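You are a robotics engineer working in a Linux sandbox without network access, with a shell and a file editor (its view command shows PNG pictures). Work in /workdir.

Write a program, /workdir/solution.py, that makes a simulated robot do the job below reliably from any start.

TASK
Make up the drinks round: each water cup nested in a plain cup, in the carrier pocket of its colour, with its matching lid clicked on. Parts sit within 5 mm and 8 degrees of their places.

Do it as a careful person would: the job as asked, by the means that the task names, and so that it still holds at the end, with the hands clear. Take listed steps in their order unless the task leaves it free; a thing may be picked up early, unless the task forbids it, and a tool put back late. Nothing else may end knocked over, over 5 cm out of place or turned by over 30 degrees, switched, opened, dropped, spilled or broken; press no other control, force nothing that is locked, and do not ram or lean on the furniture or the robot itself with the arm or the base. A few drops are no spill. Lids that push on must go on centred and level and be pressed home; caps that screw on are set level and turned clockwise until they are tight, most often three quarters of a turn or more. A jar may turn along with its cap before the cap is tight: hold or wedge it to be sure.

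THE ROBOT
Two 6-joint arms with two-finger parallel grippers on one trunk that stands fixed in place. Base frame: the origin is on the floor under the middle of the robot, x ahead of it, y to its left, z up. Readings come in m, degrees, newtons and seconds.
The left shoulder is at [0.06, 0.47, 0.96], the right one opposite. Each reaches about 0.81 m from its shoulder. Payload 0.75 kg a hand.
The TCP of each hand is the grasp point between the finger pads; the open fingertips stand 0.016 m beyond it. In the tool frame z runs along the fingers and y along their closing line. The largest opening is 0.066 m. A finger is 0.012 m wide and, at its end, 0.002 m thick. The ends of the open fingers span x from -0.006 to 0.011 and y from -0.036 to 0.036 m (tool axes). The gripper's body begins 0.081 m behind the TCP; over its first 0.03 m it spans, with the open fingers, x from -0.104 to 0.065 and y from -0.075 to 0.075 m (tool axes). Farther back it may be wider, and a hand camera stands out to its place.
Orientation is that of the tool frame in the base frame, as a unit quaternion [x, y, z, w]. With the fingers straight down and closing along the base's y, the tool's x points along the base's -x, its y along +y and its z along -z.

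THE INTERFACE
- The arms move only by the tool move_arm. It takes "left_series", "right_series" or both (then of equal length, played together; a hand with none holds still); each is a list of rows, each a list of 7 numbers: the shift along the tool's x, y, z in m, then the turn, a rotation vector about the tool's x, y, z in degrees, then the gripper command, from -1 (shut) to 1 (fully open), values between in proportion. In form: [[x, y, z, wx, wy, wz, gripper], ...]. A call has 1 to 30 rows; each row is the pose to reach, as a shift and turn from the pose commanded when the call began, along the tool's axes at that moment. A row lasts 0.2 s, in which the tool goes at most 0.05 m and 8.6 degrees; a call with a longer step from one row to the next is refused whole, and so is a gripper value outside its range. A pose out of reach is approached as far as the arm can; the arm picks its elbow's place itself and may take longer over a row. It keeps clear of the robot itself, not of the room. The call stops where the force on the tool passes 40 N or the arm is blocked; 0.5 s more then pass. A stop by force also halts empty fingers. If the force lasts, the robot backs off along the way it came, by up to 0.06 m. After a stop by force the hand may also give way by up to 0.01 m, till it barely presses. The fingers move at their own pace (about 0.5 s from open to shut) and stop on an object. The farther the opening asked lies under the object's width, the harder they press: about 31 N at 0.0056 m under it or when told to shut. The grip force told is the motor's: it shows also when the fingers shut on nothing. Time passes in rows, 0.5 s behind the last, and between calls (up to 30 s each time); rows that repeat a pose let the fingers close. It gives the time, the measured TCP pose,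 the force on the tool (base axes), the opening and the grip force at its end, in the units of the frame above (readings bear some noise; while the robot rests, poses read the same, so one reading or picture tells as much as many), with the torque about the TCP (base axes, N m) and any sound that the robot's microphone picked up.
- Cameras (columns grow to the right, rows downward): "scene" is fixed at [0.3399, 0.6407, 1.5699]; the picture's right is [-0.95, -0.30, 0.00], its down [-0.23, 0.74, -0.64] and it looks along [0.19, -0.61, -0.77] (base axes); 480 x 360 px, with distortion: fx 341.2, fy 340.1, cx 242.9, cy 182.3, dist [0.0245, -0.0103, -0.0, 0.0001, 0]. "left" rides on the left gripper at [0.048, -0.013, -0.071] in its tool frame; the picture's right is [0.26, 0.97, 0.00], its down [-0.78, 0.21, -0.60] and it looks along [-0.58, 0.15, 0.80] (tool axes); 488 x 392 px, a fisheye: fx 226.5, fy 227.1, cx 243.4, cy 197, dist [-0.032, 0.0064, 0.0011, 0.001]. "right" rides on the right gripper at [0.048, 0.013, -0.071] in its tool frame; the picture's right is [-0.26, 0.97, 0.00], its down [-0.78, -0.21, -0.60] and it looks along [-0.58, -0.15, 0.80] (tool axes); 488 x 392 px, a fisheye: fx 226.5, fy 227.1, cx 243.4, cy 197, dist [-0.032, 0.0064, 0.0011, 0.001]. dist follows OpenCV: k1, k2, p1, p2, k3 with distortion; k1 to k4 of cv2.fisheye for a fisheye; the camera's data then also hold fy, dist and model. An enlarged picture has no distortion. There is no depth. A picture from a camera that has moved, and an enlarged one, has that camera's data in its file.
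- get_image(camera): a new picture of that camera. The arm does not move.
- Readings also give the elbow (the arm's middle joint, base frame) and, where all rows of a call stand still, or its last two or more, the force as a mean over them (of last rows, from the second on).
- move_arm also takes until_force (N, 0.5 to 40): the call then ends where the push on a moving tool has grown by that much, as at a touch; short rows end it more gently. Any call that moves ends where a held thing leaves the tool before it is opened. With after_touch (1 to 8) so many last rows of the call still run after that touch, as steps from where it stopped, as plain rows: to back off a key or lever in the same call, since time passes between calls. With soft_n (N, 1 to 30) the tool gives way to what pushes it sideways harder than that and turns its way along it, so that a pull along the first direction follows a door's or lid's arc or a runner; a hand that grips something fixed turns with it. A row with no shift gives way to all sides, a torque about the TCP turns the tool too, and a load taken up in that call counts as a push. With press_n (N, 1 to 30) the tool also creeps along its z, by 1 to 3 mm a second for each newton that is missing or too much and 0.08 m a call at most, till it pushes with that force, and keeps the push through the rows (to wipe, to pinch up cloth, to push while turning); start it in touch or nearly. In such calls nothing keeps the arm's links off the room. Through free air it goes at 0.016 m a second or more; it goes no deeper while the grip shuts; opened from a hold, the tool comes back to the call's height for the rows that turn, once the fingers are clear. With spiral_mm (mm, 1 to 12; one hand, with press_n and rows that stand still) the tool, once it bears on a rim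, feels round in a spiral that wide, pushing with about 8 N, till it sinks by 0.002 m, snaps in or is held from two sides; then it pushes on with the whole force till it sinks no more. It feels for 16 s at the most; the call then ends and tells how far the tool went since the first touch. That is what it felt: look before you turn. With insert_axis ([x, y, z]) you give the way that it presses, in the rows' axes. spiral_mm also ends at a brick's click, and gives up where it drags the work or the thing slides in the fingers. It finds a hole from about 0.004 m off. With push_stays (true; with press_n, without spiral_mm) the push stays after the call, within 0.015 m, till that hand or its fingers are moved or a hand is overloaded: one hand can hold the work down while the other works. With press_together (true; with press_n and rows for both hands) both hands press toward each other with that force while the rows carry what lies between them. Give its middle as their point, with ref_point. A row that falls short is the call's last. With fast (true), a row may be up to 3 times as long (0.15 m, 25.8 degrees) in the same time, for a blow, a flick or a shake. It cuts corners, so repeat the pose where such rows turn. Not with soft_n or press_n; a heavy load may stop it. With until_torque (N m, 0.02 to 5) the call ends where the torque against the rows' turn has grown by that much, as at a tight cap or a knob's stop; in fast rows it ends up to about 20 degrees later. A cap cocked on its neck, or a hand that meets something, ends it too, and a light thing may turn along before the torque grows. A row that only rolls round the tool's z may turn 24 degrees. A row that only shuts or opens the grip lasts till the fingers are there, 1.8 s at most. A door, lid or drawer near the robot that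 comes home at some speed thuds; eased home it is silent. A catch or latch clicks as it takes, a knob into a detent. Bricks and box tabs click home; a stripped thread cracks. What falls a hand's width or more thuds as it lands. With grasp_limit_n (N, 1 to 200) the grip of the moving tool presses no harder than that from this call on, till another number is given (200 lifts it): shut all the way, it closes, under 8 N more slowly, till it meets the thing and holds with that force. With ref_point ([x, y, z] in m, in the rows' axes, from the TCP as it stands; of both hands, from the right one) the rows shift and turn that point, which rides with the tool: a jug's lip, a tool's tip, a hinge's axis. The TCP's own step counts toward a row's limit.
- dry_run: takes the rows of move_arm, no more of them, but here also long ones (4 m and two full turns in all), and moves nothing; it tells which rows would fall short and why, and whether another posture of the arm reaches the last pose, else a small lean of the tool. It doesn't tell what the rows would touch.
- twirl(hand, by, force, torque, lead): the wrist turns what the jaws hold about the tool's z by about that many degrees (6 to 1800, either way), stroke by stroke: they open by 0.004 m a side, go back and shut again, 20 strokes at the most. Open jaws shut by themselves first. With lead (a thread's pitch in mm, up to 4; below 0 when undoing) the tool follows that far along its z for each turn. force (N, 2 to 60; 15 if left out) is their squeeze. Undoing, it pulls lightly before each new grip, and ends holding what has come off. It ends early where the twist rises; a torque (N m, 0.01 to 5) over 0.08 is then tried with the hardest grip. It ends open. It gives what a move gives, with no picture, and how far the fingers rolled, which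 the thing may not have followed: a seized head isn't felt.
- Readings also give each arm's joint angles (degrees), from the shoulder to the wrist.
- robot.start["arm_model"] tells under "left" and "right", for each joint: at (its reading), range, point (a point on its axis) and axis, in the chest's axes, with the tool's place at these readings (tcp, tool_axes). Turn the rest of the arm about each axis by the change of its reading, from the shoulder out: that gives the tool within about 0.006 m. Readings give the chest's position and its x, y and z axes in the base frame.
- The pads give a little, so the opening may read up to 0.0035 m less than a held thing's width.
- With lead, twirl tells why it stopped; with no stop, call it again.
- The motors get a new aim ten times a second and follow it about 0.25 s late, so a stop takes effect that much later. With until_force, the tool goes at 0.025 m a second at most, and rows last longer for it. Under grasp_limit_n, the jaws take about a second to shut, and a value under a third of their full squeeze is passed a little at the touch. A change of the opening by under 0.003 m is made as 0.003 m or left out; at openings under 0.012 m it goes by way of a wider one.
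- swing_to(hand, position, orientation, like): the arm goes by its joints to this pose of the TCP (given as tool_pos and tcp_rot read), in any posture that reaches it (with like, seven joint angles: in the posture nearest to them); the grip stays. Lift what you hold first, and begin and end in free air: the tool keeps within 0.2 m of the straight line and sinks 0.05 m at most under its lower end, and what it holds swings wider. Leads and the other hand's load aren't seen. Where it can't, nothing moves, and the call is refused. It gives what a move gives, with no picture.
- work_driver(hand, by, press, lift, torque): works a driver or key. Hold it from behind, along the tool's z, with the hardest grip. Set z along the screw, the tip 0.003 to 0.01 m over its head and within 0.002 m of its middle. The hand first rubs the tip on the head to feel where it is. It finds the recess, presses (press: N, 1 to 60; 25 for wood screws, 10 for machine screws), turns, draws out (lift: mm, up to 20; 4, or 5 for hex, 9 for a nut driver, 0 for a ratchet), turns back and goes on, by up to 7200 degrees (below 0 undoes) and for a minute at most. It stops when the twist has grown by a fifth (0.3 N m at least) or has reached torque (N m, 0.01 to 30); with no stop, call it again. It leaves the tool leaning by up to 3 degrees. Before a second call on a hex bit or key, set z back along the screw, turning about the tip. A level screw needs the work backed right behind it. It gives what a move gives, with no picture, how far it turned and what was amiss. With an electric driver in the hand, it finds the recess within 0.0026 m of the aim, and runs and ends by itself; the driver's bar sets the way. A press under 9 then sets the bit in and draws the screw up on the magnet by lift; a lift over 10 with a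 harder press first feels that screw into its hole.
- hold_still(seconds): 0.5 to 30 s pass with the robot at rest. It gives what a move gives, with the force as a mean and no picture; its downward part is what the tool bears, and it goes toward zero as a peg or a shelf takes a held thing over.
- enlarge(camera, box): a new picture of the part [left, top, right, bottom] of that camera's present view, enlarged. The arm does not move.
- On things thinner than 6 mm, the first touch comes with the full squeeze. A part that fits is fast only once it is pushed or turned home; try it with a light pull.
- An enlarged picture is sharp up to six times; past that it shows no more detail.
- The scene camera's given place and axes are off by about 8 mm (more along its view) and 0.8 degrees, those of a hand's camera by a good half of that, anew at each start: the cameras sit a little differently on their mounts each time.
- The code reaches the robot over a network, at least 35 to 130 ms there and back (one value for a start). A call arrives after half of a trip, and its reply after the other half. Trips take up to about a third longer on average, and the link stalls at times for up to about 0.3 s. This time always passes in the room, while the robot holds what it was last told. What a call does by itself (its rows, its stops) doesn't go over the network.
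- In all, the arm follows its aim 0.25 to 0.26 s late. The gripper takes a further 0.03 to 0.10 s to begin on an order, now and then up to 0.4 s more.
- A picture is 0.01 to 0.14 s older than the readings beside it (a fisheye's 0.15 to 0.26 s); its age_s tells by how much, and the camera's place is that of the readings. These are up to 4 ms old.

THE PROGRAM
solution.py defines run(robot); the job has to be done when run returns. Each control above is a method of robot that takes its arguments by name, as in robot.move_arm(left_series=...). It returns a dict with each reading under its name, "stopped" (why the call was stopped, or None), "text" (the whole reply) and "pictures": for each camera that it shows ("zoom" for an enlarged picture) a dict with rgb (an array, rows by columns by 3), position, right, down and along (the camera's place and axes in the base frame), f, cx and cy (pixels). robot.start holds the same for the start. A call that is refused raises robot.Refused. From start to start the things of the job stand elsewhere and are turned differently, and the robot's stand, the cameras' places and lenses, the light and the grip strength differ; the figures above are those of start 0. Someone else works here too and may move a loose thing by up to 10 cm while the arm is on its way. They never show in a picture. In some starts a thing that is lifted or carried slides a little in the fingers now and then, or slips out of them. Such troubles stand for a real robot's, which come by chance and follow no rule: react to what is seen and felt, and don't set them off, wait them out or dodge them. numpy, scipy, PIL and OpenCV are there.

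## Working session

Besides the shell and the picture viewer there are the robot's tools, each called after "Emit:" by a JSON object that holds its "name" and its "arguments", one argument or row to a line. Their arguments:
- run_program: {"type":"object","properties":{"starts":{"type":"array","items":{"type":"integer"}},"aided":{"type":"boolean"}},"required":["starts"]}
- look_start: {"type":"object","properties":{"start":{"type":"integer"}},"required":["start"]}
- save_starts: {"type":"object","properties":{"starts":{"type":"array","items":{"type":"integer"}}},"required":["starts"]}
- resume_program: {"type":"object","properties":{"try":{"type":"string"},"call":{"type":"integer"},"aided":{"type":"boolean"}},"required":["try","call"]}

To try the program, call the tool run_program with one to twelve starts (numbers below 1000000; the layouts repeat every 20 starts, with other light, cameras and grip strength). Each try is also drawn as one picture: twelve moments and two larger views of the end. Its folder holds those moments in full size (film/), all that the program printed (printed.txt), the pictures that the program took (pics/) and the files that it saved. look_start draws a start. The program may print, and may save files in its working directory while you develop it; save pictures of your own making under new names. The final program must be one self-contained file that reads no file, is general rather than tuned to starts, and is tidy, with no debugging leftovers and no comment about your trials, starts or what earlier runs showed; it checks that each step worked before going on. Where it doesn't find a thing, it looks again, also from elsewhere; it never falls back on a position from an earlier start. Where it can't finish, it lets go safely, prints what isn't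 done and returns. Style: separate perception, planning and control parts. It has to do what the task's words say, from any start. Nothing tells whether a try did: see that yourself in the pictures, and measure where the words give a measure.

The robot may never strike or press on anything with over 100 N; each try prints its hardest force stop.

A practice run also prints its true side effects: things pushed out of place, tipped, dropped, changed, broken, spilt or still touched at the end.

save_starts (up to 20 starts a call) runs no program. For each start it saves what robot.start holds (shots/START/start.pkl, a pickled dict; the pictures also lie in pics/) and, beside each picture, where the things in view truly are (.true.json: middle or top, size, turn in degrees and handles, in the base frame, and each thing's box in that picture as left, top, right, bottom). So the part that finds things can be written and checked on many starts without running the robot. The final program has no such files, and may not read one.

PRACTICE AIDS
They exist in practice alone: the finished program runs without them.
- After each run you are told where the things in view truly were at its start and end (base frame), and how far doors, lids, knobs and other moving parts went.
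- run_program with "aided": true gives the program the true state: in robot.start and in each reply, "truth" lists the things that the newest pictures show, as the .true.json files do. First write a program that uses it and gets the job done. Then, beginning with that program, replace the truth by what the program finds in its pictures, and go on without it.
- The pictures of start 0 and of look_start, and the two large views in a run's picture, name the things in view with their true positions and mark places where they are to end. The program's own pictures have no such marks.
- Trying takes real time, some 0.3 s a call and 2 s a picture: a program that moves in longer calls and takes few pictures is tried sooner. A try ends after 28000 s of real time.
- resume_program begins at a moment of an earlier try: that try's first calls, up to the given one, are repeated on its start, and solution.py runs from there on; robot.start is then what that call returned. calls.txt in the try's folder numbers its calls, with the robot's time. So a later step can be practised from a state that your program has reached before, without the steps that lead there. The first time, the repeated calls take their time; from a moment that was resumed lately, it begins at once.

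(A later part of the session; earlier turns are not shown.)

Emit:
{"name": "run_program", "arguments": {
  "starts": [24,26,30,31,32,33,34,36,39,40,41,42],
  "aided": true
}}

```text
start 24: the program ran to its end; ended at 583 s after 333 calls; force stops 0; side effects: none; picture: runs/020_start24/film.png
truly, at the start (base frame, m): cup carrier middle [0.548, 0.013, 0.771], turned -90.0 degrees; plain cup middle [0.604, 0.187, 0.786], turned 77.0 degrees; water cup middle [0.422, -0.262, 0.786], turned 173.0 degrees; plain cup middle [0.544, 0.291, 0.786], turned -124.0 degrees; water cup middle [0.457, -0.186, 0.786], turned -90.0 degrees; plain cup middle [0.484, 0.167, 0.786], turned 2.0 degrees; water cup middle [0.574, -0.319, 0.786], turned 125.0 degrees; plain cup middle [0.392, 0.344, 0.786], turned 50.0 degrees; water cup middle [0.631, -0.138, 0.786], turned -178.0 degrees; cup lid middle [0.395, -0.031, 0.763], turned -90.0 degrees; cup lid middle [0.386, 0.188, 0.763], turned -67.0 degrees; cup lid middle [0.394, -0.121, 0.763], turned -90.0 degrees; cup lid middle [0.395, 0.059, 0.763], turned -90.0 degrees; drinks tray middle [0.503, 0.013, 0.754], turned -90.0 degrees
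truly, at the end (base frame, m): cup carrier middle [0.547, 0.013, 0.771], turned -90.0 degrees; plain cup middle [0.592, 0.06, 0.79], turned 69.0 degrees; water cup middle [0.592, 0.06, 0.803], turned -129.0 degrees; plain cup middle [0.501, 0.061, 0.79], turned -150.0 degrees; water cup middle [0.593, -0.031, 0.805], turned -90.0 degrees; plain cup middle [0.5, -0.034, 0.79], turned -8.0 degrees; water cup middle [0.501, 0.061, 0.802], turned 156.0 degrees; plain cup middle [0.593, -0.031, 0.79], turned 28.0 degrees; water cup middle [0.5, -0.034, 0.802], turned -170.0 degrees; cup lid middle [0.592, 0.06, 0.838], turned -92.0 degrees; cup lid middle [0.593, -0.031, 0.841], turned -91.0 degrees; cup lid middle [0.501, 0.061, 0.837], turned -92.0 degrees; cup lid middle [0.5, -0.034, 0.838], turned -90.0 degrees
The round is made up.
calls 333 looks 110 robot time 582.6 wall 898

start 26: the program ran to its end; ended at 512 s after 305 calls; force stops 0; side effects: none; picture: runs/020_start26/film.png
truly, at the start (base frame, m): cup carrier middle [0.49, -0.069, 0.771], turned -89.0 degrees; plain cup middle [0.52, 0.08, 0.786], turned -142.0 degrees; water cup middle [0.404, -0.375, 0.786], turned -89.0 degrees; plain cup middle [0.477, 0.27, 0.786], turned -93.0 degrees; water cup middle [0.318, -0.367, 0.786], turned 80.0 degrees; plain cup middle [0.397, 0.13, 0.786], turned -89.0 degrees; water cup middle [0.582, -0.385, 0.786], turned -45.0 degrees; plain cup middle [0.31, 0.17, 0.786], turned 94.0 degrees; water cup middle [0.568, -0.258, 0.786], turned -124.0 degrees; cup lid middle [0.337, -0.116, 0.763], turned -89.0 degrees; cup lid middle [0.335, 0.064, 0.763], turned -89.0 degrees; cup lid middle [0.424, -0.261, 0.763], turned 43.0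 degrees; cup lid middle [0.336, -0.026, 0.763], turned -89.0 degrees; drinks tray middle [0.445, -0.07, 0.754], turned -89.0 degrees; drinks leaflet middle [0.726, -0.039, 0.883], turned -89.0 degrees
truly, at the end (base frame, m): cup carrier middle [0.489, -0.069, 0.771], turned -89.0 degrees; plain cup middle [0.441, -0.024, 0.79], turned -156.0 degrees; water cup middle [0.534, -0.024, 0.803], turned -57.0 degrees; plain cup middle [0.443, -0.117, 0.79], turned -128.0 degrees; water cup middle [0.535, -0.116, 0.804], turned 89.0 degrees; plain cup middle [0.535, -0.116, 0.79], turned -112.0 degrees; water cup middle [0.441, -0.024, 0.802], turned -12.0 degrees; plain cup middle [0.534, -0.024, 0.79], turned 69.0 degrees; water cup middle [0.443, -0.117, 0.803], turned -110.0 degrees; cup lid middle [0.534, -0.024, 0.839], turned -89.0 degrees; cup lid middle [0.535, -0.116, 0.84], turned -91.0 degrees; cup lid middle [0.441, -0.024, 0.838], turned -90.0 degrees; cup lid middle [0.443, -0.117, 0.838], turned -88.0 degrees
The round is made up.
calls 305 looks 96 robot time 511.9 wall 807

start 30: the program ran to its end; ended at 654 s after 376 calls; force stops 0; side effects: none; picture: runs/020_start30/film.png
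truly, at the start (base frame, m): cup carrier middle [0.586, -0.052, 0.771], turned -88.0 degrees; plain cup middle [0.617, 0.132, 0.786], turned -89.0 degrees; water cup middle [0.495, -0.341, 0.786], turned 129.0 degrees; plain cup middle [0.587, 0.279, 0.786], turned 46.0 degrees; water cup middle [0.54, -0.228, 0.786], turned 109.0 degrees; plain cup middle [0.523, 0.138, 0.786], turned -107.0 degrees; water cup middle [0.591, -0.35, 0.786], turned -116.0 degrees; plain cup middle [0.473, 0.285, 0.786], turned 90.0 degrees; water cup middle [0.654, -0.249, 0.786], turned -105.0 degrees; cup lid middle [0.435, -0.103, 0.763], turned -88.0 degrees; cup lid middle [0.415, 0.182, 0.763], turned -4.0 degrees; cup lid middle [0.439, -0.193, 0.763], turned -88.0 degrees; cup lid middle [0.432, -0.013, 0.763], turned -88.0 degrees; drinks tray middle [0.541, -0.054, 0.754], turned -88.0 degrees
truly, at the end (base frame, m): cup carrier middle [0.587, -0.051, 0.771], turned -88.0 degrees; plain cup middle [0.539, -0.008, 0.79], turned -105.0 degrees; water cup middle [0.631, -0.004, 0.803], turned 134.0 degrees; plain cup middle [0.542, -0.099, 0.79], turned 0.0 degrees; water cup middle [0.634, -0.096, 0.803], turned 113.0 degrees; plain cup middle [0.634, -0.096, 0.79], turned -139.0 degrees; water cup middle [0.539, -0.008, 0.803], turned -87.0 degrees; plain cup middle [0.631, -0.004, 0.79], turned 62.0 degrees; water cup middle [0.542, -0.099, 0.802], turned -90.0 degrees; cup lid middle [0.631, -0.004, 0.838], turned -87.0 degrees; cup lid middle [0.634, -0.096, 0.838], turned -87.0 degrees; cup lid middle [0.539, -0.008, 0.838], turned -87.0 degrees; cup lid middle [0.542, -0.099, 0.838], turned -88.0 degrees
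The round is made up.
calls 376 looks 111 robot time 654.3 wall 1010

start 31: the program ran to its end; ended at 643 s after 355 calls; force stops 0; side effects: none; picture: runs/020_start31/film.png
truly, at the start (base frame, m): cup carrier middle [0.587, -0.072, 0.771], turned -90.0 degrees; plain cup middle [0.67, 0.08, 0.786], turned 10.0 degrees; water cup middle [0.453, -0.394, 0.786], turned 77.0 degrees; plain cup middle [0.674, 0.258, 0.786], turned 98.0 degrees; water cup middle [0.54, -0.236, 0.786], turned -11.0 degrees; plain cup middle [0.541, 0.126, 0.786], turned -90.0 degrees; water cup middle [0.598, -0.356, 0.786], turned -55.0 degrees; plain cup middle [0.411, 0.169, 0.786], turned 128.0 degrees; water cup middle [0.643, -0.256, 0.786], turned -22.0 degrees; cup lid middle [0.434, -0.118, 0.763], turned -90.0 degrees; cup lid middle [0.433, 0.062, 0.763], turned -90.0 degrees; cup lid middle [0.422, -0.27, 0.763], turned 84.0 degrees; cup lid middle [0.434, -0.028, 0.763], turned -90.0 degrees; drinks tray middle [0.542, -0.072, 0.754], turned -90.0 degrees
truly, at the end (base frame, m): cup carrier middle [0.587, -0.073, 0.771], turned -90.0 degrees; plain cup middle [0.539, -0.119, 0.79], turned -25.0 degrees; water cup middle [0.631, -0.028, 0.803], turned 105.0 degrees; plain cup middle [0.54, -0.028, 0.79], turned 78.0 degrees; water cup middle [0.632, -0.12, 0.803], turned -5.0 degrees; plain cup middle [0.632, -0.12, 0.79], turned -113.0 degrees; water cup middle [0.54, -0.028, 0.803], turned -30.0 degrees; plain cup middle [0.631, -0.028, 0.79], turned 105.0 degrees; water cup middle [0.539, -0.119, 0.802], turned -7.0 degrees; cup lid middle [0.631, -0.028, 0.838], turned -89.0 degrees; cup lid middle [0.632, -0.12, 0.838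], turned -88.0 degrees; cup lid middle [0.54, -0.028, 0.838], turned -89.0 degrees; cup lid middle [0.539, -0.119, 0.837], turned -89.0 degrees
Setback: the plain cup has moved
The round is made up.
calls 355 looks 112 robot time 643.1 wall 974

start 32: the program ran to its end; ended at 549 s after 313 calls; force stops 0; side effects: none; picture: runs/020_start32/film.png
truly, at the start (base frame, m): cup carrier middle [0.488, 0.05, 0.771], turned -174.0 degrees; plain cup middle [0.522, 0.255, 0.786], turned 108.0 degrees; water cup middle [0.347, -0.252, 0.786], turned 41.0 degrees; plain cup middle [0.422, 0.335, 0.786], turned -14.0 degrees; water cup middle [0.397, -0.164, 0.786], turned -91.0 degrees; plain cup middle [0.402, 0.236, 0.786], turned -91.0 degrees; water cup middle [0.574, -0.266, 0.786], turned 138.0 degrees; plain cup middle [0.336, 0.316, 0.786], turned -84.0 degrees; water cup middle [0.528, -0.139, 0.786], turned 46.0 degrees; cup lid middle [0.336, -0.008, 0.763], turned -91.0 degrees; cup lid middle [0.338, 0.172, 0.763], turned -91.0 degrees; cup lid middle [0.335, -0.098, 0.763], turned -91.0 degrees; cup lid middle [0.337, 0.082, 0.763], turned -91.0 degrees; drinks tray middle [0.444, 0.036, 0.754], turned -91.0 degrees
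truly, at the end (base frame, m): cup carrier middle [0.487, 0.051, 0.771], turned -174.0 degrees; plain cup middle [0.539, 0.011, 0.79], turned 82.0 degrees; water cup middle [0.539, 0.011, 0.803], turned 46.0 degrees; plain cup middle [0.527, 0.103, 0.79], turned -41.0 degrees; water cup middle [0.447, 0.001, 0.803], turned -84.0 degrees; plain cup middle [0.447, 0.001, 0.79], turned -102.0 degrees; water cup middle [0.527, 0.103, 0.805], turned 168.0 degrees; plain cup middle [0.435, 0.092, 0.79], turned -102.0 degrees; water cup middle [0.435, 0.092, 0.802], turned 60.0 degrees; cup lid middle [0.539, 0.011, 0.838], turned -172.0 degrees; cup lid middle [0.447, 0.001, 0.838], turned -173.0 degrees; cup lid middle [0.527, 0.103, 0.841], turned -173.0 degrees; cup lid middle [0.435, 0.092, 0.837], turned -174.0 degrees
The round is made up.
calls 313 looks 98 robot time 549.0 wall 850

start 33: the program ran to its end; ended at 546 s after 315 calls; force stops 0; side effects: something was spilt; picture: runs/020_start33/film.png
truly, at the start (base frame, m): cup carrier middle [0.49, 0.04, 0.771], turned -90.0 degrees; plain cup middle [0.549, 0.217, 0.786], turned -11.0 degrees; water cup middle [0.414, -0.289, 0.786], turned 127.0 degrees; plain cup middle [0.555, 0.354, 0.786], turned -116.0 degrees; water cup middle [0.43, -0.179, 0.786], turned -172.0 degrees; plain cup middle [0.424, 0.21, 0.786], turned 71.0 degrees; water cup middle [0.576, -0.274, 0.786], turned -50.0 degrees; plain cup middle [0.36, 0.306, 0.786], turned 127.0 degrees; water cup middle [0.544, -0.123, 0.786], turned 146.0 degrees; cup lid middle [0.337, -0.006, 0.763], turned -90.0 degrees; cup lid middle [0.322, 0.197, 0.763], turned -128.0 degrees; cup lid middle [0.324, -0.138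, 0.763], turned -144.0 degrees; cup lid middle [0.337, 0.084, 0.763], turned -90.0 degrees; drinks tray middle [0.445, 0.04, 0.754], turned -90.0 degrees
truly, at the end (base frame, m): cup carrier middle [0.489, 0.042, 0.771], turned -89.0 degrees; plain cup middle [0.535, -0.002, 0.79], turned -25.0 degrees; water cup middle [0.533, 0.09, 0.803], turned 119.0 degrees; plain cup middle [0.533, 0.09, 0.79], turned -169.0 degrees; water cup middle [0.535, -0.002, 0.803], turned -169.0 degrees; plain cup middle [0.443, -0.003, 0.79], turned 52.0 degrees; water cup middle [0.442, 0.089, 0.802], turned -17.0 degrees; plain cup middle [0.442, 0.089, 0.79], turned 109.0 degrees; water cup middle [0.443, -0.003, 0.803], turned 160.0 degrees; cup lid middle [0.533, 0.09, 0.838], turned -89.0 degrees; cup lid middle [0.535, -0.002, 0.838], turned -90.0 degrees; cup lid middle [0.442, 0.089, 0.837], turned -90.0 degrees; cup lid middle [0.443, -0.003, 0.838], turned -89.0 degrees
Setback: the fingers have missed the plain cup
The round is made up.
calls 315 looks 96 robot time 546.1 wall 1061

start 34: the program ran to its end; ended at 518 s after 304 calls; force stops 0; side effects: none; picture: runs/020_start34/film.png
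truly, at the start (base frame, m): cup carrier middle [0.487, 0.016, 0.771], turned -91.0 degrees; plain cup middle [0.512, 0.178, 0.786], turned 167.0 degrees; water cup middle [0.306, -0.217, 0.786], turned -156.0 degrees; plain cup middle [0.502, 0.358, 0.786], turned 133.0 degrees; water cup middle [0.418, -0.154, 0.786], turned 165.0 degrees; plain cup middle [0.319, 0.298, 0.786], turned -172.0 degrees; water cup middle [0.474, -0.296, 0.786], turned -95.0 degrees; plain cup middle [0.4, 0.322, 0.786], turned -91.0 degrees; water cup middle [0.553, -0.184, 0.786], turned 99.0 degrees; cup lid middle [0.327, -0.036, 0.763], turned -1.0 degrees; cup lid middle [0.335, 0.152, 0.763], turned -91.0 degrees; cup lid middle [0.332, -0.118, 0.763], turned -91.0 degrees; cup lid middle [0.334, 0.062, 0.763], turned -91.0 degrees; drinks tray middle [0.442, 0.016, 0.754], turned -91.0 degrees; drinks leaflet middle [0.75, 0.108, 0.883], turned -97.0 degrees
truly, at the end (base frame, m): cup carrier middle [0.487, 0.014, 0.771], turned -90.0 degrees; plain cup middle [0.533, 0.06, 0.79], turned 166.0 degrees; water cup middle [0.533, 0.06, 0.803], turned -158.0 degrees; plain cup middle [0.441, -0.033, 0.79], turned 96.0 degrees; water cup middle [0.532, -0.033, 0.803], turned 171.0 degrees; plain cup middle [0.532, -0.033, 0.79], turned -171.0 degrees; water cup middle [0.441, 0.061, 0.802], turned -65.0 degrees; plain cup middle [0.441, 0.061, 0.79], turned -119.0 degrees; water cup middle [0.441, -0.033, 0.802], turned 114.0 degrees; cup lid middle [0.533, 0.06, 0.838], turned -91.0 degrees; cup lid middle [0.532, -0.033, 0.838], turned -91.0 degrees; cup lid middle [0.441, 0.061, 0.837], turned -90.0 degrees; cup lid middle [0.441, -0.033, 0.838], turned -90.0 degrees
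The round is made up.
calls 304 looks 97 robot time 518.1 wall 846

start 36: the program ran to its end; ended at 570 s after 316 calls; force stops 0; side effects: none; picture: runs/020_start36/film.png
truly, at the start (base frame, m): cup carrier middle [0.481, 0.149, 0.771], turned 179.0 degrees; plain cup middle [0.509, 0.29, 0.786], turned -89.0 degrees; water cup middle [0.339, -0.141, 0.786], turned 139.0 degrees; plain cup middle [0.543, 0.409, 0.786], turned 122.0 degrees; water cup middle [0.454, -0.097, 0.786], turned -7.0 degrees; plain cup middle [0.356, 0.325, 0.786], turned 150.0 degrees; water cup middle [0.438, -0.252, 0.786], turned 131.0 degrees; plain cup middle [0.384, 0.416, 0.786], turned 99.0 degrees; water cup middle [0.544, -0.09, 0.786], turned 122.0 degrees; cup lid middle [0.331, 0.042, 0.763], turned -89.0 degrees; cup lid middle [0.327, 0.222, 0.763], turned -89.0 degrees; cup lid middle [0.333, -0.048, 0.763], turned -89.0 degrees; cup lid middle [0.329, 0.132, 0.763], turned -89.0 degrees; drinks tray middle [0.438, 0.089, 0.754], turned -89.0 degrees; drinks leaflet middle [0.768, 0.09, 0.883], turned -90.0 degrees
truly, at the end (base frame, m): cup carrier middle [0.48, 0.149, 0.771], turned 180.0 degrees; plain cup middle [0.525, 0.196, 0.79], turned -93.0 degrees; plain cup middle [0.525, 0.104, 0.79], turned 93.0 degrees; water cup middle [0.434, 0.104, 0.805], turned 1.0 degrees; plain cup middle [0.433, 0.196, 0.79], turned 134.0 degrees; water cup middle [0.525, 0.196, 0.803], turned 177.0 degrees; plain cup middle [0.434, 0.104, 0.79], turned 70.0 degrees; cup lid middle [0.525, 0.104, 0.839], turned 177.0 degrees; cup lid middle [0.434, 0.104, 0.84], turned 177.0 degrees; cup lid middle [0.525, 0.196, 0.838], turned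 179.0 degrees; cup lid middle [0.434, 0.196, 0.837], turned 180.0 degrees; drinks tray middle [0.438, 0.089, 0.754], turned -89.0 degrees
Setback: the green lid has moved
The round is made up.
calls 316 looks 102 robot time 570.4 wall 853

start 39: the program ran to its end; ended at 522 s after 299 calls; force stops 0; side effects: none; picture: runs/020_start39/film.png
truly, at the start (base frame, m): cup carrier middle [0.548, 0.06, 0.771], turned -90.0 degrees; plain cup middle [0.609, 0.286, 0.786], turned 116.0 degrees; water cup middle [0.517, -0.277, 0.786], turned 95.0 degrees; plain cup middle [0.372, 0.278, 0.786], turned -100.0 degrees; water cup middle [0.369, -0.266, 0.786], turned 5.0 degrees; plain cup middle [0.615, 0.398, 0.786], turned -16.0 degrees; water cup middle [0.626, -0.267, 0.786], turned -110.0 degrees; plain cup middle [0.462, 0.388, 0.786], turned -18.0 degrees; water cup middle [0.595, -0.182, 0.786], turned 86.0 degrees; cup lid middle [0.395, 0.015, 0.763], turned -90.0 degrees; cup lid middle [0.395, 0.195, 0.763], turned -90.0 degrees; cup lid middle [0.468, -0.135, 0.763], turned -92.0 degrees; cup lid middle [0.395, 0.105, 0.763], turned -90.0 degrees; drinks tray middle [0.503, 0.06, 0.754], turned -90.0 degrees; drinks leaflet middle [0.816, 0.124, 0.883], turned -92.0 degrees
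truly, at the end (base frame, m): cup carrier middle [0.548, 0.06, 0.771], turned -90.0 degrees; plain cup middle [0.592, 0.107, 0.79], turned 95.0 degrees; water cup middle [0.592, 0.107, 0.803], turned 149.0 degrees; plain cup middle [0.501, 0.106, 0.79], turned -109.0 degrees; water cup middle [0.593, 0.015, 0.803], turned 9.0 degrees; plain cup middle [0.5, 0.015, 0.79], turned -62.0 degrees; water cup middle [0.501, 0.106, 0.802], turned -73.0 degrees; plain cup middle [0.593, 0.015, 0.79], turned -45.0 degrees; cup lid middle [0.592, 0.107, 0.839], turned -91.0 degrees; cup lid middle [0.593, 0.015, 0.838], turned -90.0 degrees; cup lid middle [0.501, 0.106, 0.837], turned -89.0 degrees; cup lid middle [0.5, 0.015, 0.838], turned -89.0 degrees
The round is made up.
calls 299 looks 98 robot time 522.2 wall 856

start 40: the program ran to its end; ended at 605 s after 324 calls; force stops 0; side effects: none; picture: runs/020_start40/film.png
truly, at the start (base frame, m): cup carrier middle [0.579, 0.005, 0.771], turned -87.0 degrees; plain cup middle [0.642, 0.281, 0.786], turned -171.0 degrees; water cup middle [0.526, -0.237, 0.786], turned 39.0 degrees; plain cup middle [0.577, 0.372, 0.786], turned -165.0 degrees; water cup middle [0.412, -0.281, 0.786], turned 9.0 degrees; plain cup middle [0.404, 0.285, 0.786], turned 178.0 degrees; water cup middle [0.641, -0.277, 0.786], turned 31.0 degrees; plain cup middle [0.441, 0.379, 0.786], turned -153.0 degrees; water cup middle [0.616, -0.162, 0.786], turned -177.0 degrees; cup lid middle [0.512, 0.167, 0.763], turned -91.0 degrees; cup lid middle [0.423, 0.193, 0.763], turned -89.0 degrees; cup lid middle [0.428, -0.077, 0.763], turned -89.0 degrees; cup lid middle [0.425, 0.103, 0.763], turned -89.0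 degrees; drinks tray middle [0.534, 0.06, 0.754], turned -89.0 degrees
truly, at the end (base frame, m): cup carrier middle [0.578, 0.005, 0.771], turned -87.0 degrees; plain cup middle [0.622, 0.054, 0.79], turned 173.0 degrees; water cup middle [0.622, 0.054, 0.803], turned 83.0 degrees; plain cup middle [0.625, -0.038, 0.79], turned 143.0 degrees; water cup middle [0.625, -0.038, 0.803], turned 17.0 degrees; plain cup middle [0.534, -0.045, 0.79], turned 160.0 degrees; water cup middle [0.53, 0.05, 0.804], turned 63.0 degrees; plain cup middle [0.53, 0.05, 0.79], turned -179.0 degrees; water cup middle [0.534, -0.045, 0.802], turned -164.0 degrees; cup lid middle [0.622, 0.054, 0.838], turned -88.0 degrees; cup lid middle [0.625, -0.038, 0.838], turned -88.0 degrees; cup lid middle [0.53, 0.05, 0.84], turned -88.0 degrees; cup lid middle [0.534, -0.045, 0.838], turned -87.0 degrees
The round is made up.
calls 324 looks 101 robot time 605.2 wall 951

start 41: the program ran to its end; ended at 643 s after 384 calls; force stops 1, the hardest at 40 N; side effects: something was spilt; picture: runs/020_start41/film.png
truly, at the start (base frame, m): cup carrier middle [0.53, 0.013, 0.771], turned -89.0 degrees; plain cup middle [0.6, 0.162, 0.786], turned -15.0 degrees; water cup middle [0.39, -0.295, 0.786], turned 2.0 degrees; plain cup middle [0.512, 0.31, 0.786], turned 140.0 degrees; water cup middle [0.476, -0.211, 0.786], turned -72.0 degrees; plain cup middle [0.471, 0.184, 0.786], turned -161.0 degrees; water cup middle [0.544, -0.314, 0.786], turned -3.0 degrees; plain cup middle [0.396, 0.291, 0.786], turned 164.0 degrees; water cup middle [0.577, -0.144, 0.786], turned -84.0 degrees; cup lid middle [0.377, -0.034, 0.763], turned -89.0 degrees; cup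 lid middle [0.374, 0.146, 0.763], turned -89.0 degrees; cup lid middle [0.372, -0.178, 0.763], turned -165.0 degrees; cup lid middle [0.376, 0.056, 0.763], turned -89.0 degrees; drinks tray middle [0.485, 0.013, 0.754], turned -89.0 degrees
truly, at the end (base frame, m): cup carrier middle [0.529, 0.016, 0.771], turned -89.0 degrees; plain cup middle [0.572, 0.063, 0.79], turned -29.0 degrees; water cup middle [0.572, 0.063, 0.803], turned 25.0 degrees; plain cup middle [0.481, 0.062, 0.79], turned 116.0 degrees; water cup middle [0.576, -0.031, 0.803], turned -64.0 degrees; plain cup middle [0.484, -0.033, 0.79], turned -161.0 degrees; water cup middle [0.481, 0.062, 0.802], turned 44.0 degrees; plain cup middle [0.576, -0.031, 0.79], turned 152.0 degrees; water cup middle [0.484, -0.033, 0.802], turned -53.0 degrees; cup lid middle [0.572, 0.063, 0.838], turned -90.0 degrees; cup lid middle [0.576, -0.031, 0.838], turned -88.0 degrees; cup lid middle [0.481, 0.062, 0.837], turned -90.0 degrees; cup lid middle [0.484, -0.033, 0.838], turned -56.0 degrees
Setback: the plain cup is not in the fingers as it should be
Setback: the yellow lid has moved
Setback: the right arm was stopped: stopped in row 22 (right hand): the force on the tool passed its limit at 40 N (the readings are from after the stop); the commanded pose is now the measured one
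The round is made up.
calls 384 looks 114 robot time 643.1 wall 1141

start 42: the program ran to its end; ended at 534 s after 302 calls; force stops 0; side effects: none; picture: runs/020_start42/film.png
truly, at the start (base frame, m): cup carrier middle [0.476, -0.055, 0.771], turned -90.0 degrees; plain cup middle [0.526, 0.097, 0.786], turned 154.0 degrees; water cup middle [0.367, -0.342, 0.786], turned 7.0 degrees; plain cup middle [0.504, 0.25, 0.786], turned -90.0 degrees; water cup middle [0.387, -0.256, 0.786], turned -90.0 degrees; plain cup middle [0.296, 0.21, 0.786], turned -8.0 degrees; water cup middle [0.495, -0.394, 0.786], turned -112.0 degrees; plain cup middle [0.412, 0.254, 0.786], turned 134.0 degrees; water cup middle [0.549, -0.259, 0.786], turned 127.0 degrees; cup lid middle [0.319, 0.098, 0.763], turned 48.0 degrees; cup lid middle [0.424, 0.13, 0.763], turned 179.0 degrees; cup lid middle [0.323, -0.191, 0.763], turned -90.0 degrees; cup lid middle [0.322, -0.011, 0.763], turned -90.0 degrees; drinks tray middle [0.431, -0.055, 0.754], turned -90.0 degrees
truly, at the end (base frame, m): cup carrier middle [0.475, -0.055, 0.771], turned -90.0 degrees; plain cup middle [0.52, -0.007, 0.79], turned 141.0 degrees; plain cup middle [0.427, -0.009, 0.79], turned -117.0 degrees; water cup middle [0.521, -0.099, 0.803], turned -96.0 degrees; plain cup middle [0.521, -0.099, 0.79], turned -42.0 degrees; water cup middle [0.427, -0.009, 0.803], turned -80.0 degrees; plain cup middle [0.429, -0.103, 0.79], turned 103.0 degrees; water cup middle [0.429, -0.103, 0.801], turned 139.0 degrees; cup lid middle [0.52, -0.007, 0.838], turned -90.0 degrees; cup lid middle [0.521, -0.099, 0.838], turned -89.0 degrees; cup lid middle [0.427, -0.009,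 0.839], turned -91.0 degrees; cup lid middle [0.429, -0.103, 0.837], turned -90.0 degrees
The round is made up.
calls 302 looks 94 robot time 533.5 wall 902
```

```bash
cd /workdir; for s in 33 41; do echo == $s; grep -n "TAKE\|PRINT\|ODD\|SEATED\|fingers 0.0[45][0-7]" runs/020_start$s/log.txt | grep -v "snap\|left the tool; the commanded pose is now the measured one'}" | cut -c1-150; done
```

```text
== 33
17:TAKE left plain cup [544.3 218.4 755.1] pocket 3 tilt 32 cost 1.9
27:   #24 fingers 0.055 -> 0.0547 force 1.7 drift [0.1 1.  0.4]
42: SEATED plain cup [0.1 0.2 1.1] [ -0.2   0.2 -18. ] 1.0 [533.9  -4.  759.8]
44:TAKE left plain cup [550.4 354.2 755.1] pocket 0 tilt 20 cost 0.2
56:   #45 fingers 0.055 -> 0.0543 force 1.2 drift [0.6 0.4 0.9]
70: SEATED plain cup [ 0.5 -1.4  1.4] [ -0.7  -0.  -30. ] 1.0 [533.3  86.8 759.9]
72:TAKE left plain cup [420. 211. 755.] pocket 2 tilt 20 cost 0.2
82:   #63 fingers 0.055 -> 0.0543 force 2.2 drift [ 1.  -0.7  0.3]
96: SEATED plain cup [ 0.8 -0.6  0.8] [ -0.7  -0.1 -18. ] 1.0 [442.3  -4.9 759.7]
98:TAKE left plain cup [356.5 306.6 755.1] pocket 1 tilt 16 cost 0.0
108:   #81 fingers 0.055 -> 0.0555 force 0.1 drift [-0.2  1.2 -0.2]
109:PRINT Setback: the fingers have missed the plain cup
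115:TAKE left plain cup [356.9 308.3 755. ] pocket 1 tilt 16 cost 0.0
126:   #94 fingers 0.055 -> 0.0547 force 1.6 drift [-0.2 -0.8 -0.2]
141: SEATED plain cup [ 0.9 -0.1  0.8] [ -0.5  -0.1 -18. ] 1.0 [441.4  87.3 759.6]
143:TAKE right blue water cup [ 427.7 -178.   754.9] pocket 3 tilt 32 cost 1.9
153:   #114 fingers 0.047 -> 0.0540 force 4.7 drift [ 0.2 -0.1 -0.1]
173: SEATED blue water cup [-0.2 -0.8  1.1] [   0.3    0.2 -174. ] 1.0 [533.3  -3.9 773.4]
175:TAKE right red water cup [ 412.1 -286.9  755.1] pocket 0 tilt 52 cost 8.4
188:   #141 fingers 0.047 -> 0.0540 force 6.1 drift [ 0.9 -0.3  0.3]
206: SEATED red water cup [-1.8  2.1 -0.9] [   1.2   -0.9 -162. ] 1.0 [532.   89.2 771.6]
208:TAKE right yellow water cup [ 542.2 -121.8  755. ] pocket 2 tilt 20 cost 0.1
217:   #162 fingers 0.047 -> 0.0536 force 6.6 drift [-0.3  0.3 -0.2]
232: SEATED yellow water cup [-1.4 -0.4 -0.9] [   0.1   -0.5 -168. ] 0.9838563664497177 [441.8  -4.4 771.4]
234:TAKE right green water cup [ 574.5 -272.   755.2] pocket 1 tilt 36 cost 2.3
246:   #183 fingers 0.047 -> 0.0543 force 6.6 drift [0.5 0.8 0. ]
261: SEATED green water cup [0.  0.2 0.3] [   0.2    0.3 -150. ] 0.9690556482802279 [440.4  88.6 772.8]
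263:TAKE left blue lid [318.7 197.7 754.5] pocket 3 tilt 32 cost 4.0
275:   #204 fingers 0.040 -> 0.0498 force 8.8 drift [0.9 0.3 0.1]
300: SEATED blue lid [-0.4  0.2 -2.9] [-0.9  0.3 -1.1] 1.0 [533.5  -1.4 827.9]
302:TAKE left red lid [335.   -5.5 754.8] pocket 0 tilt 20 cost 0.1
312:   #232 fingers 0.040 -> 0.0498 force 7.8 drift [0.5 0.4 0.5]
344: SEATED red lid [-0.   0.6 -1.9] [-0.7  0.3 -0.1] 1.0 [531.4  90.1 827.3]
346:TAKE left yellow lid [333.9  84.4 754.6] pocket 2 tilt 20 cost 0.1
357:   #267 fingers 0.040 -> 0.0494 force 9.8 drift [ 0.5 -0.3  0.3]
379: SEATED yellow lid [-0.6  0.8 -2.1] [-0.2  0.1  0.5] 1.0 [441.7  -3.  827.4]
381:TAKE left green lid [ 322.4 -139.   754.6] pocket 1 tilt 32 cost 2.1
390:   #291 fingers 0.040 -> 0.0505 force 7.4 drift [0.5 0.4 0.4]
419: SEATED green lid [ 1.2  0.5 -2.4] [-0.3  0.2 -0.7] 1.0 [439.7  89.  827.2]
422:PRINT The round is made up.
== 41
15:TAKE left plain cup [393.  290.8 755. ] pocket 3 tilt 48 cost 5.7
25:   #22 fingers 0.055 -> 0.0543 force 0.9 drift [-1.1  0.7 -0.9]
40: SEATED plain cup [-0.2 -0.7  0.9] [  0.4   0.5 -18. ] 1.0 [573.9 -31.9 759.8]
42:TAKE left plain cup [596.9 162.8 755.1] pocket 0 tilt 32 cost 1.3
52:   #41 fingers 0.055 -> 0.0543 force 1.3 drift [-0.   0.1 -0.4]
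67: SEATED plain cup [-0.4 -1.6  0.8] [ -0.    0.2 -12. ] 0.9844287191093258 [572.4  59.8 759.6]
69:TAKE left plain cup [467.9 185.4 755.2] pocket 2 tilt 32 cost 1.4
81:   #62 fingers 0.055 -> 0.0547 force 1.1 drift [-0.   1.   0.1]
95: SEATED plain cup [-1.6  0.7  0.4] [ -0.3   0.1 -17.9] 0.9843654386465134 [481.4 -31.6 759.2]
97:TAKE left plain cup [509.4 310.8 755.3] pocket 1 tilt 16 cost 0.0
107:   #80 fingers 0.055 -> 0.0528 force 2.6 drift [ 0.3 -0.8 -0.1]
110:PRINT Setback: the plain cup is not in the fingers as it should be
114:TAKE left plain cup [507.1 311.4 755. ] pocket 1 tilt 16 cost 0.0
124:   #93 fingers 0.055 -> 0.0543 force 1.9 drift [-0.2 -1.8 -0.2]
138: SEATED plain cup [ 0.4 -0.2  0.1] [ -0.6  -0.3 -30. ] 1.0000000000000002 [481.5  59.7 758.9]
140:TAKE right blue water cup [ 474.7 -209.2  754.9] pocket 3 tilt 36 cost 2.6
150:   #112 fingers 0.047 -> 0.0540 force 5.3 drift [-0.1  1.4  0. ]
170: SEATED blue water cup [-0.8 -0.1 -0.8] [  -0.1    0.5 -174. ] 0.9839698996816025 [574.4 -31.9 771.6]
172:TAKE right red water cup [ 389.8 -293.5  755.1] pocket 0 tilt 52 cost 8.8
185:   #139 fingers 0.047 -> 0.0540 force 6.0 drift [ 1.6 -0.5  1.3]
201: SEATED red water cup [ 1.   0.8 -0.8] [   0.6    0.  -162.1] 1.0000000000000002 [574.1  60.7 771.7]
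203:TAKE right yellow water cup [ 575.8 -143.1  754.8] pocket 2 tilt 24 cost 0.3
215:   #161 fingers 0.047 -> 0.0540 force 5.6 drift [ 0.3 -0.3  0.3]
231: SEATED yellow water cup [-0.1  0.3  0.4] [   0.4   -0.3 -174. ] 0.983866320391974 [481.4 -29.9 772.8]
233:TAKE right green water cup [ 543.3 -313.2  755. ] pocket 1 tilt 36 cost 2.5
242:   #180 fingers 0.047 -> 0.0543 force 5.7 drift [-0.  -1.4 -0.2]
259: SEATED green water cup [0.4 0.3 2.7] [   0.4    0.1 -144. ] 1.0000000000000002 [481.5  60.6 775.1]
261:TAKE right blue lid [372.6 146.7 754.8] pocket 3 tilt 40 cost 3.4
270:   #200 fingers 0.040 -> 0.0490 force 8.5 drift [0.2 0.2 0.2]
291: SEATED blue lid [-0.4 -1.4 -1.2] [-0.6  0.3  0.2] 0.9593333336792683 [575.1 -31.  827.9]
293:TAKE left red lid [376.3 -33.  755. ] pocket 0 tilt 28 cost 1.4
304:   #225 fingers 0.040 -> 0.0502 force 8.9 drift [ 0.8 -1.1  0.8]
325: SEATED red lid [-0.4  0.2 -2.4] [-0.6 -0.2 -0.9] 0.9416664657974892 [573.9  63.6 827.3]
327:TAKE right yellow lid [374.5  56.6 754.9] pocket 2 tilt 20 cost 0.3
334:PRINT Setback: the yellow lid has moved
337:TAKE right yellow lid [390.7 -32.  755.1] pocket 2 tilt 20 cost 0.1
346:   #255 fingers 0.040 -> 0.0502 force 8.1 drift [-0.3 -0.1 -0.2]
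378: SEATED yellow lid [ 1.   0.2 -1.6] [ 0.3  0.  -0.8] 0.9853374785062582 [481.5 -30.2 830.5]
380:TAKE right green lid [ 370.8 -177.7  754.6] pocket 1 tilt 32 cost 3.6
390:   #289 fingers 0.040 -> 0.0505 force 8.9 drift [-0.1  0.6 -0.4]
434:   #329 ODD {'stopped': 'stopped in row 22 (right hand): the force on the tool passed its limit at 40 N (the readings are from after the stop); th
436:PRINT Setback: the right arm was stopped: stopped in row 22 (right hand): the force on the tool passed its limit at 40 N (the readings are from af
437:   #330 ODD {'stops so far': '1, the hardest at 40 N'}
441:   #331 ODD {'stops so far': '1, the hardest at 40 N'}
442:   #332 ODD {'stops so far': '1, the hardest at 40 N'}
444:   #333 ODD {'stops so far': '1, the hardest at 40 N'}
447:   #335 ODD {'stops so far': '1, the hardest at 40 N'}
451:   #337 ODD {'stops so far': '1, the hardest at 40 N'}
453:   #338 ODD {'stops so far': '1, the hardest at 40 N'}
455:   #339 ODD {'stops so far': '1, the hardest at 40 N'}
457:   #340 ODD {'stops so far': '1, the hardest at 40 N'}
459:   #341 ODD {'stops so far': '1, the hardest at 40 N'}
461:   #342 ODD {'stops so far': '1, the hardest at 40 N'}
463:   #343 ODD {'stops so far': '1, the hardest at 40 N'}
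467:TAKE left green lid [370.3 -14.  754.9] pocket 1 tilt 16 cost 0.0
468:   #345 ODD {'stops so far': '1, the hardest at 40 N'}
470:   #346 ODD {'stops so far': '1, the hardest at 40 N'}
473:   #348 ODD {'stops so far': '1, the hardest at 40 N'}
477:   #350 ODD {'stops so far': '1, the hardest at 40 N'}
481:   #352 ODD {'stops so far': '1, the hardest at 40 N'}
482:   #352 fingers 0.040 -> 0.0502 force 7.9 drift [1.  0.6 1.3]
483:   #353 ODD {'stops so far': '1, the hardest at 40 N'}
488:   #355 ODD {'stops so far': '1, the hardest at 40 N'}
491:   #357 ODD {'stops so far': '1, the hardest at 40 N'}
493:   #358 ODD {'stops so far': '1, the hardest at 40 N'}
495:   #359 ODD {'stops so far': '1, the hardest at 40 N'}
497:   #360 ODD {'stops so far': '1, the hardest at 40 N'}
499:   #361 ODD {'stops so far': '1, the hardest at 40 N'}
503:   #363 ODD {'stops so far': '1, the hardest at 40 N'}
505:   #364 ODD {'stops so far': '1, the hardest at 40 N'}
507:   #365 ODD {'stops so far': '1, the hardest at 40 N'}
509:   #366 ODD {'stops so far': '1, the hardest at 40 N'}
511:   #367 ODD {'stops so far': '1, the hardest at 40 N'}
513:   #368 ODD {'stops so far': '1, the hardest at 40 N'}
515:   #369 ODD {'stops so far': '1, the hardest at 40 N'}
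517:   #370 ODD {'stops so far': '1, the hardest at 40 N'}
520:   #372 ODD {'stops so far': '1, the hardest at 40 N'}
522:   #373 ODD {'stops so far': '1, the hardest at 40 N'}
526:   #375 ODD {'stops so far': '1, the hardest at 40 N'}
528:   #376 ODD {'stops so far': '1, the hardest at 40 N'}
530:   #377 ODD {'stops so far': '1, the hardest at 40 N'}
532:   #378 ODD {'stops so far': '1, the hardest at 40 N'}
534:   #379 ODD {'stops so far': '1, the hardest at 40 N'}
538:   #381 ODD {'stops so far': '1, the hardest at 40 N'}
540:   #382 ODD {'stops so far': '1, the hardest at 40 N'}
543: SEATED green lid [-0.8  0.8 -3.1] [-0.2 -0.  -0.8] 1.0 [479.6  62.2 828.4]
545:   #384 ODD {'stops so far': '1, the hardest at 40 N'}
547:PRINT The round is made up.
```

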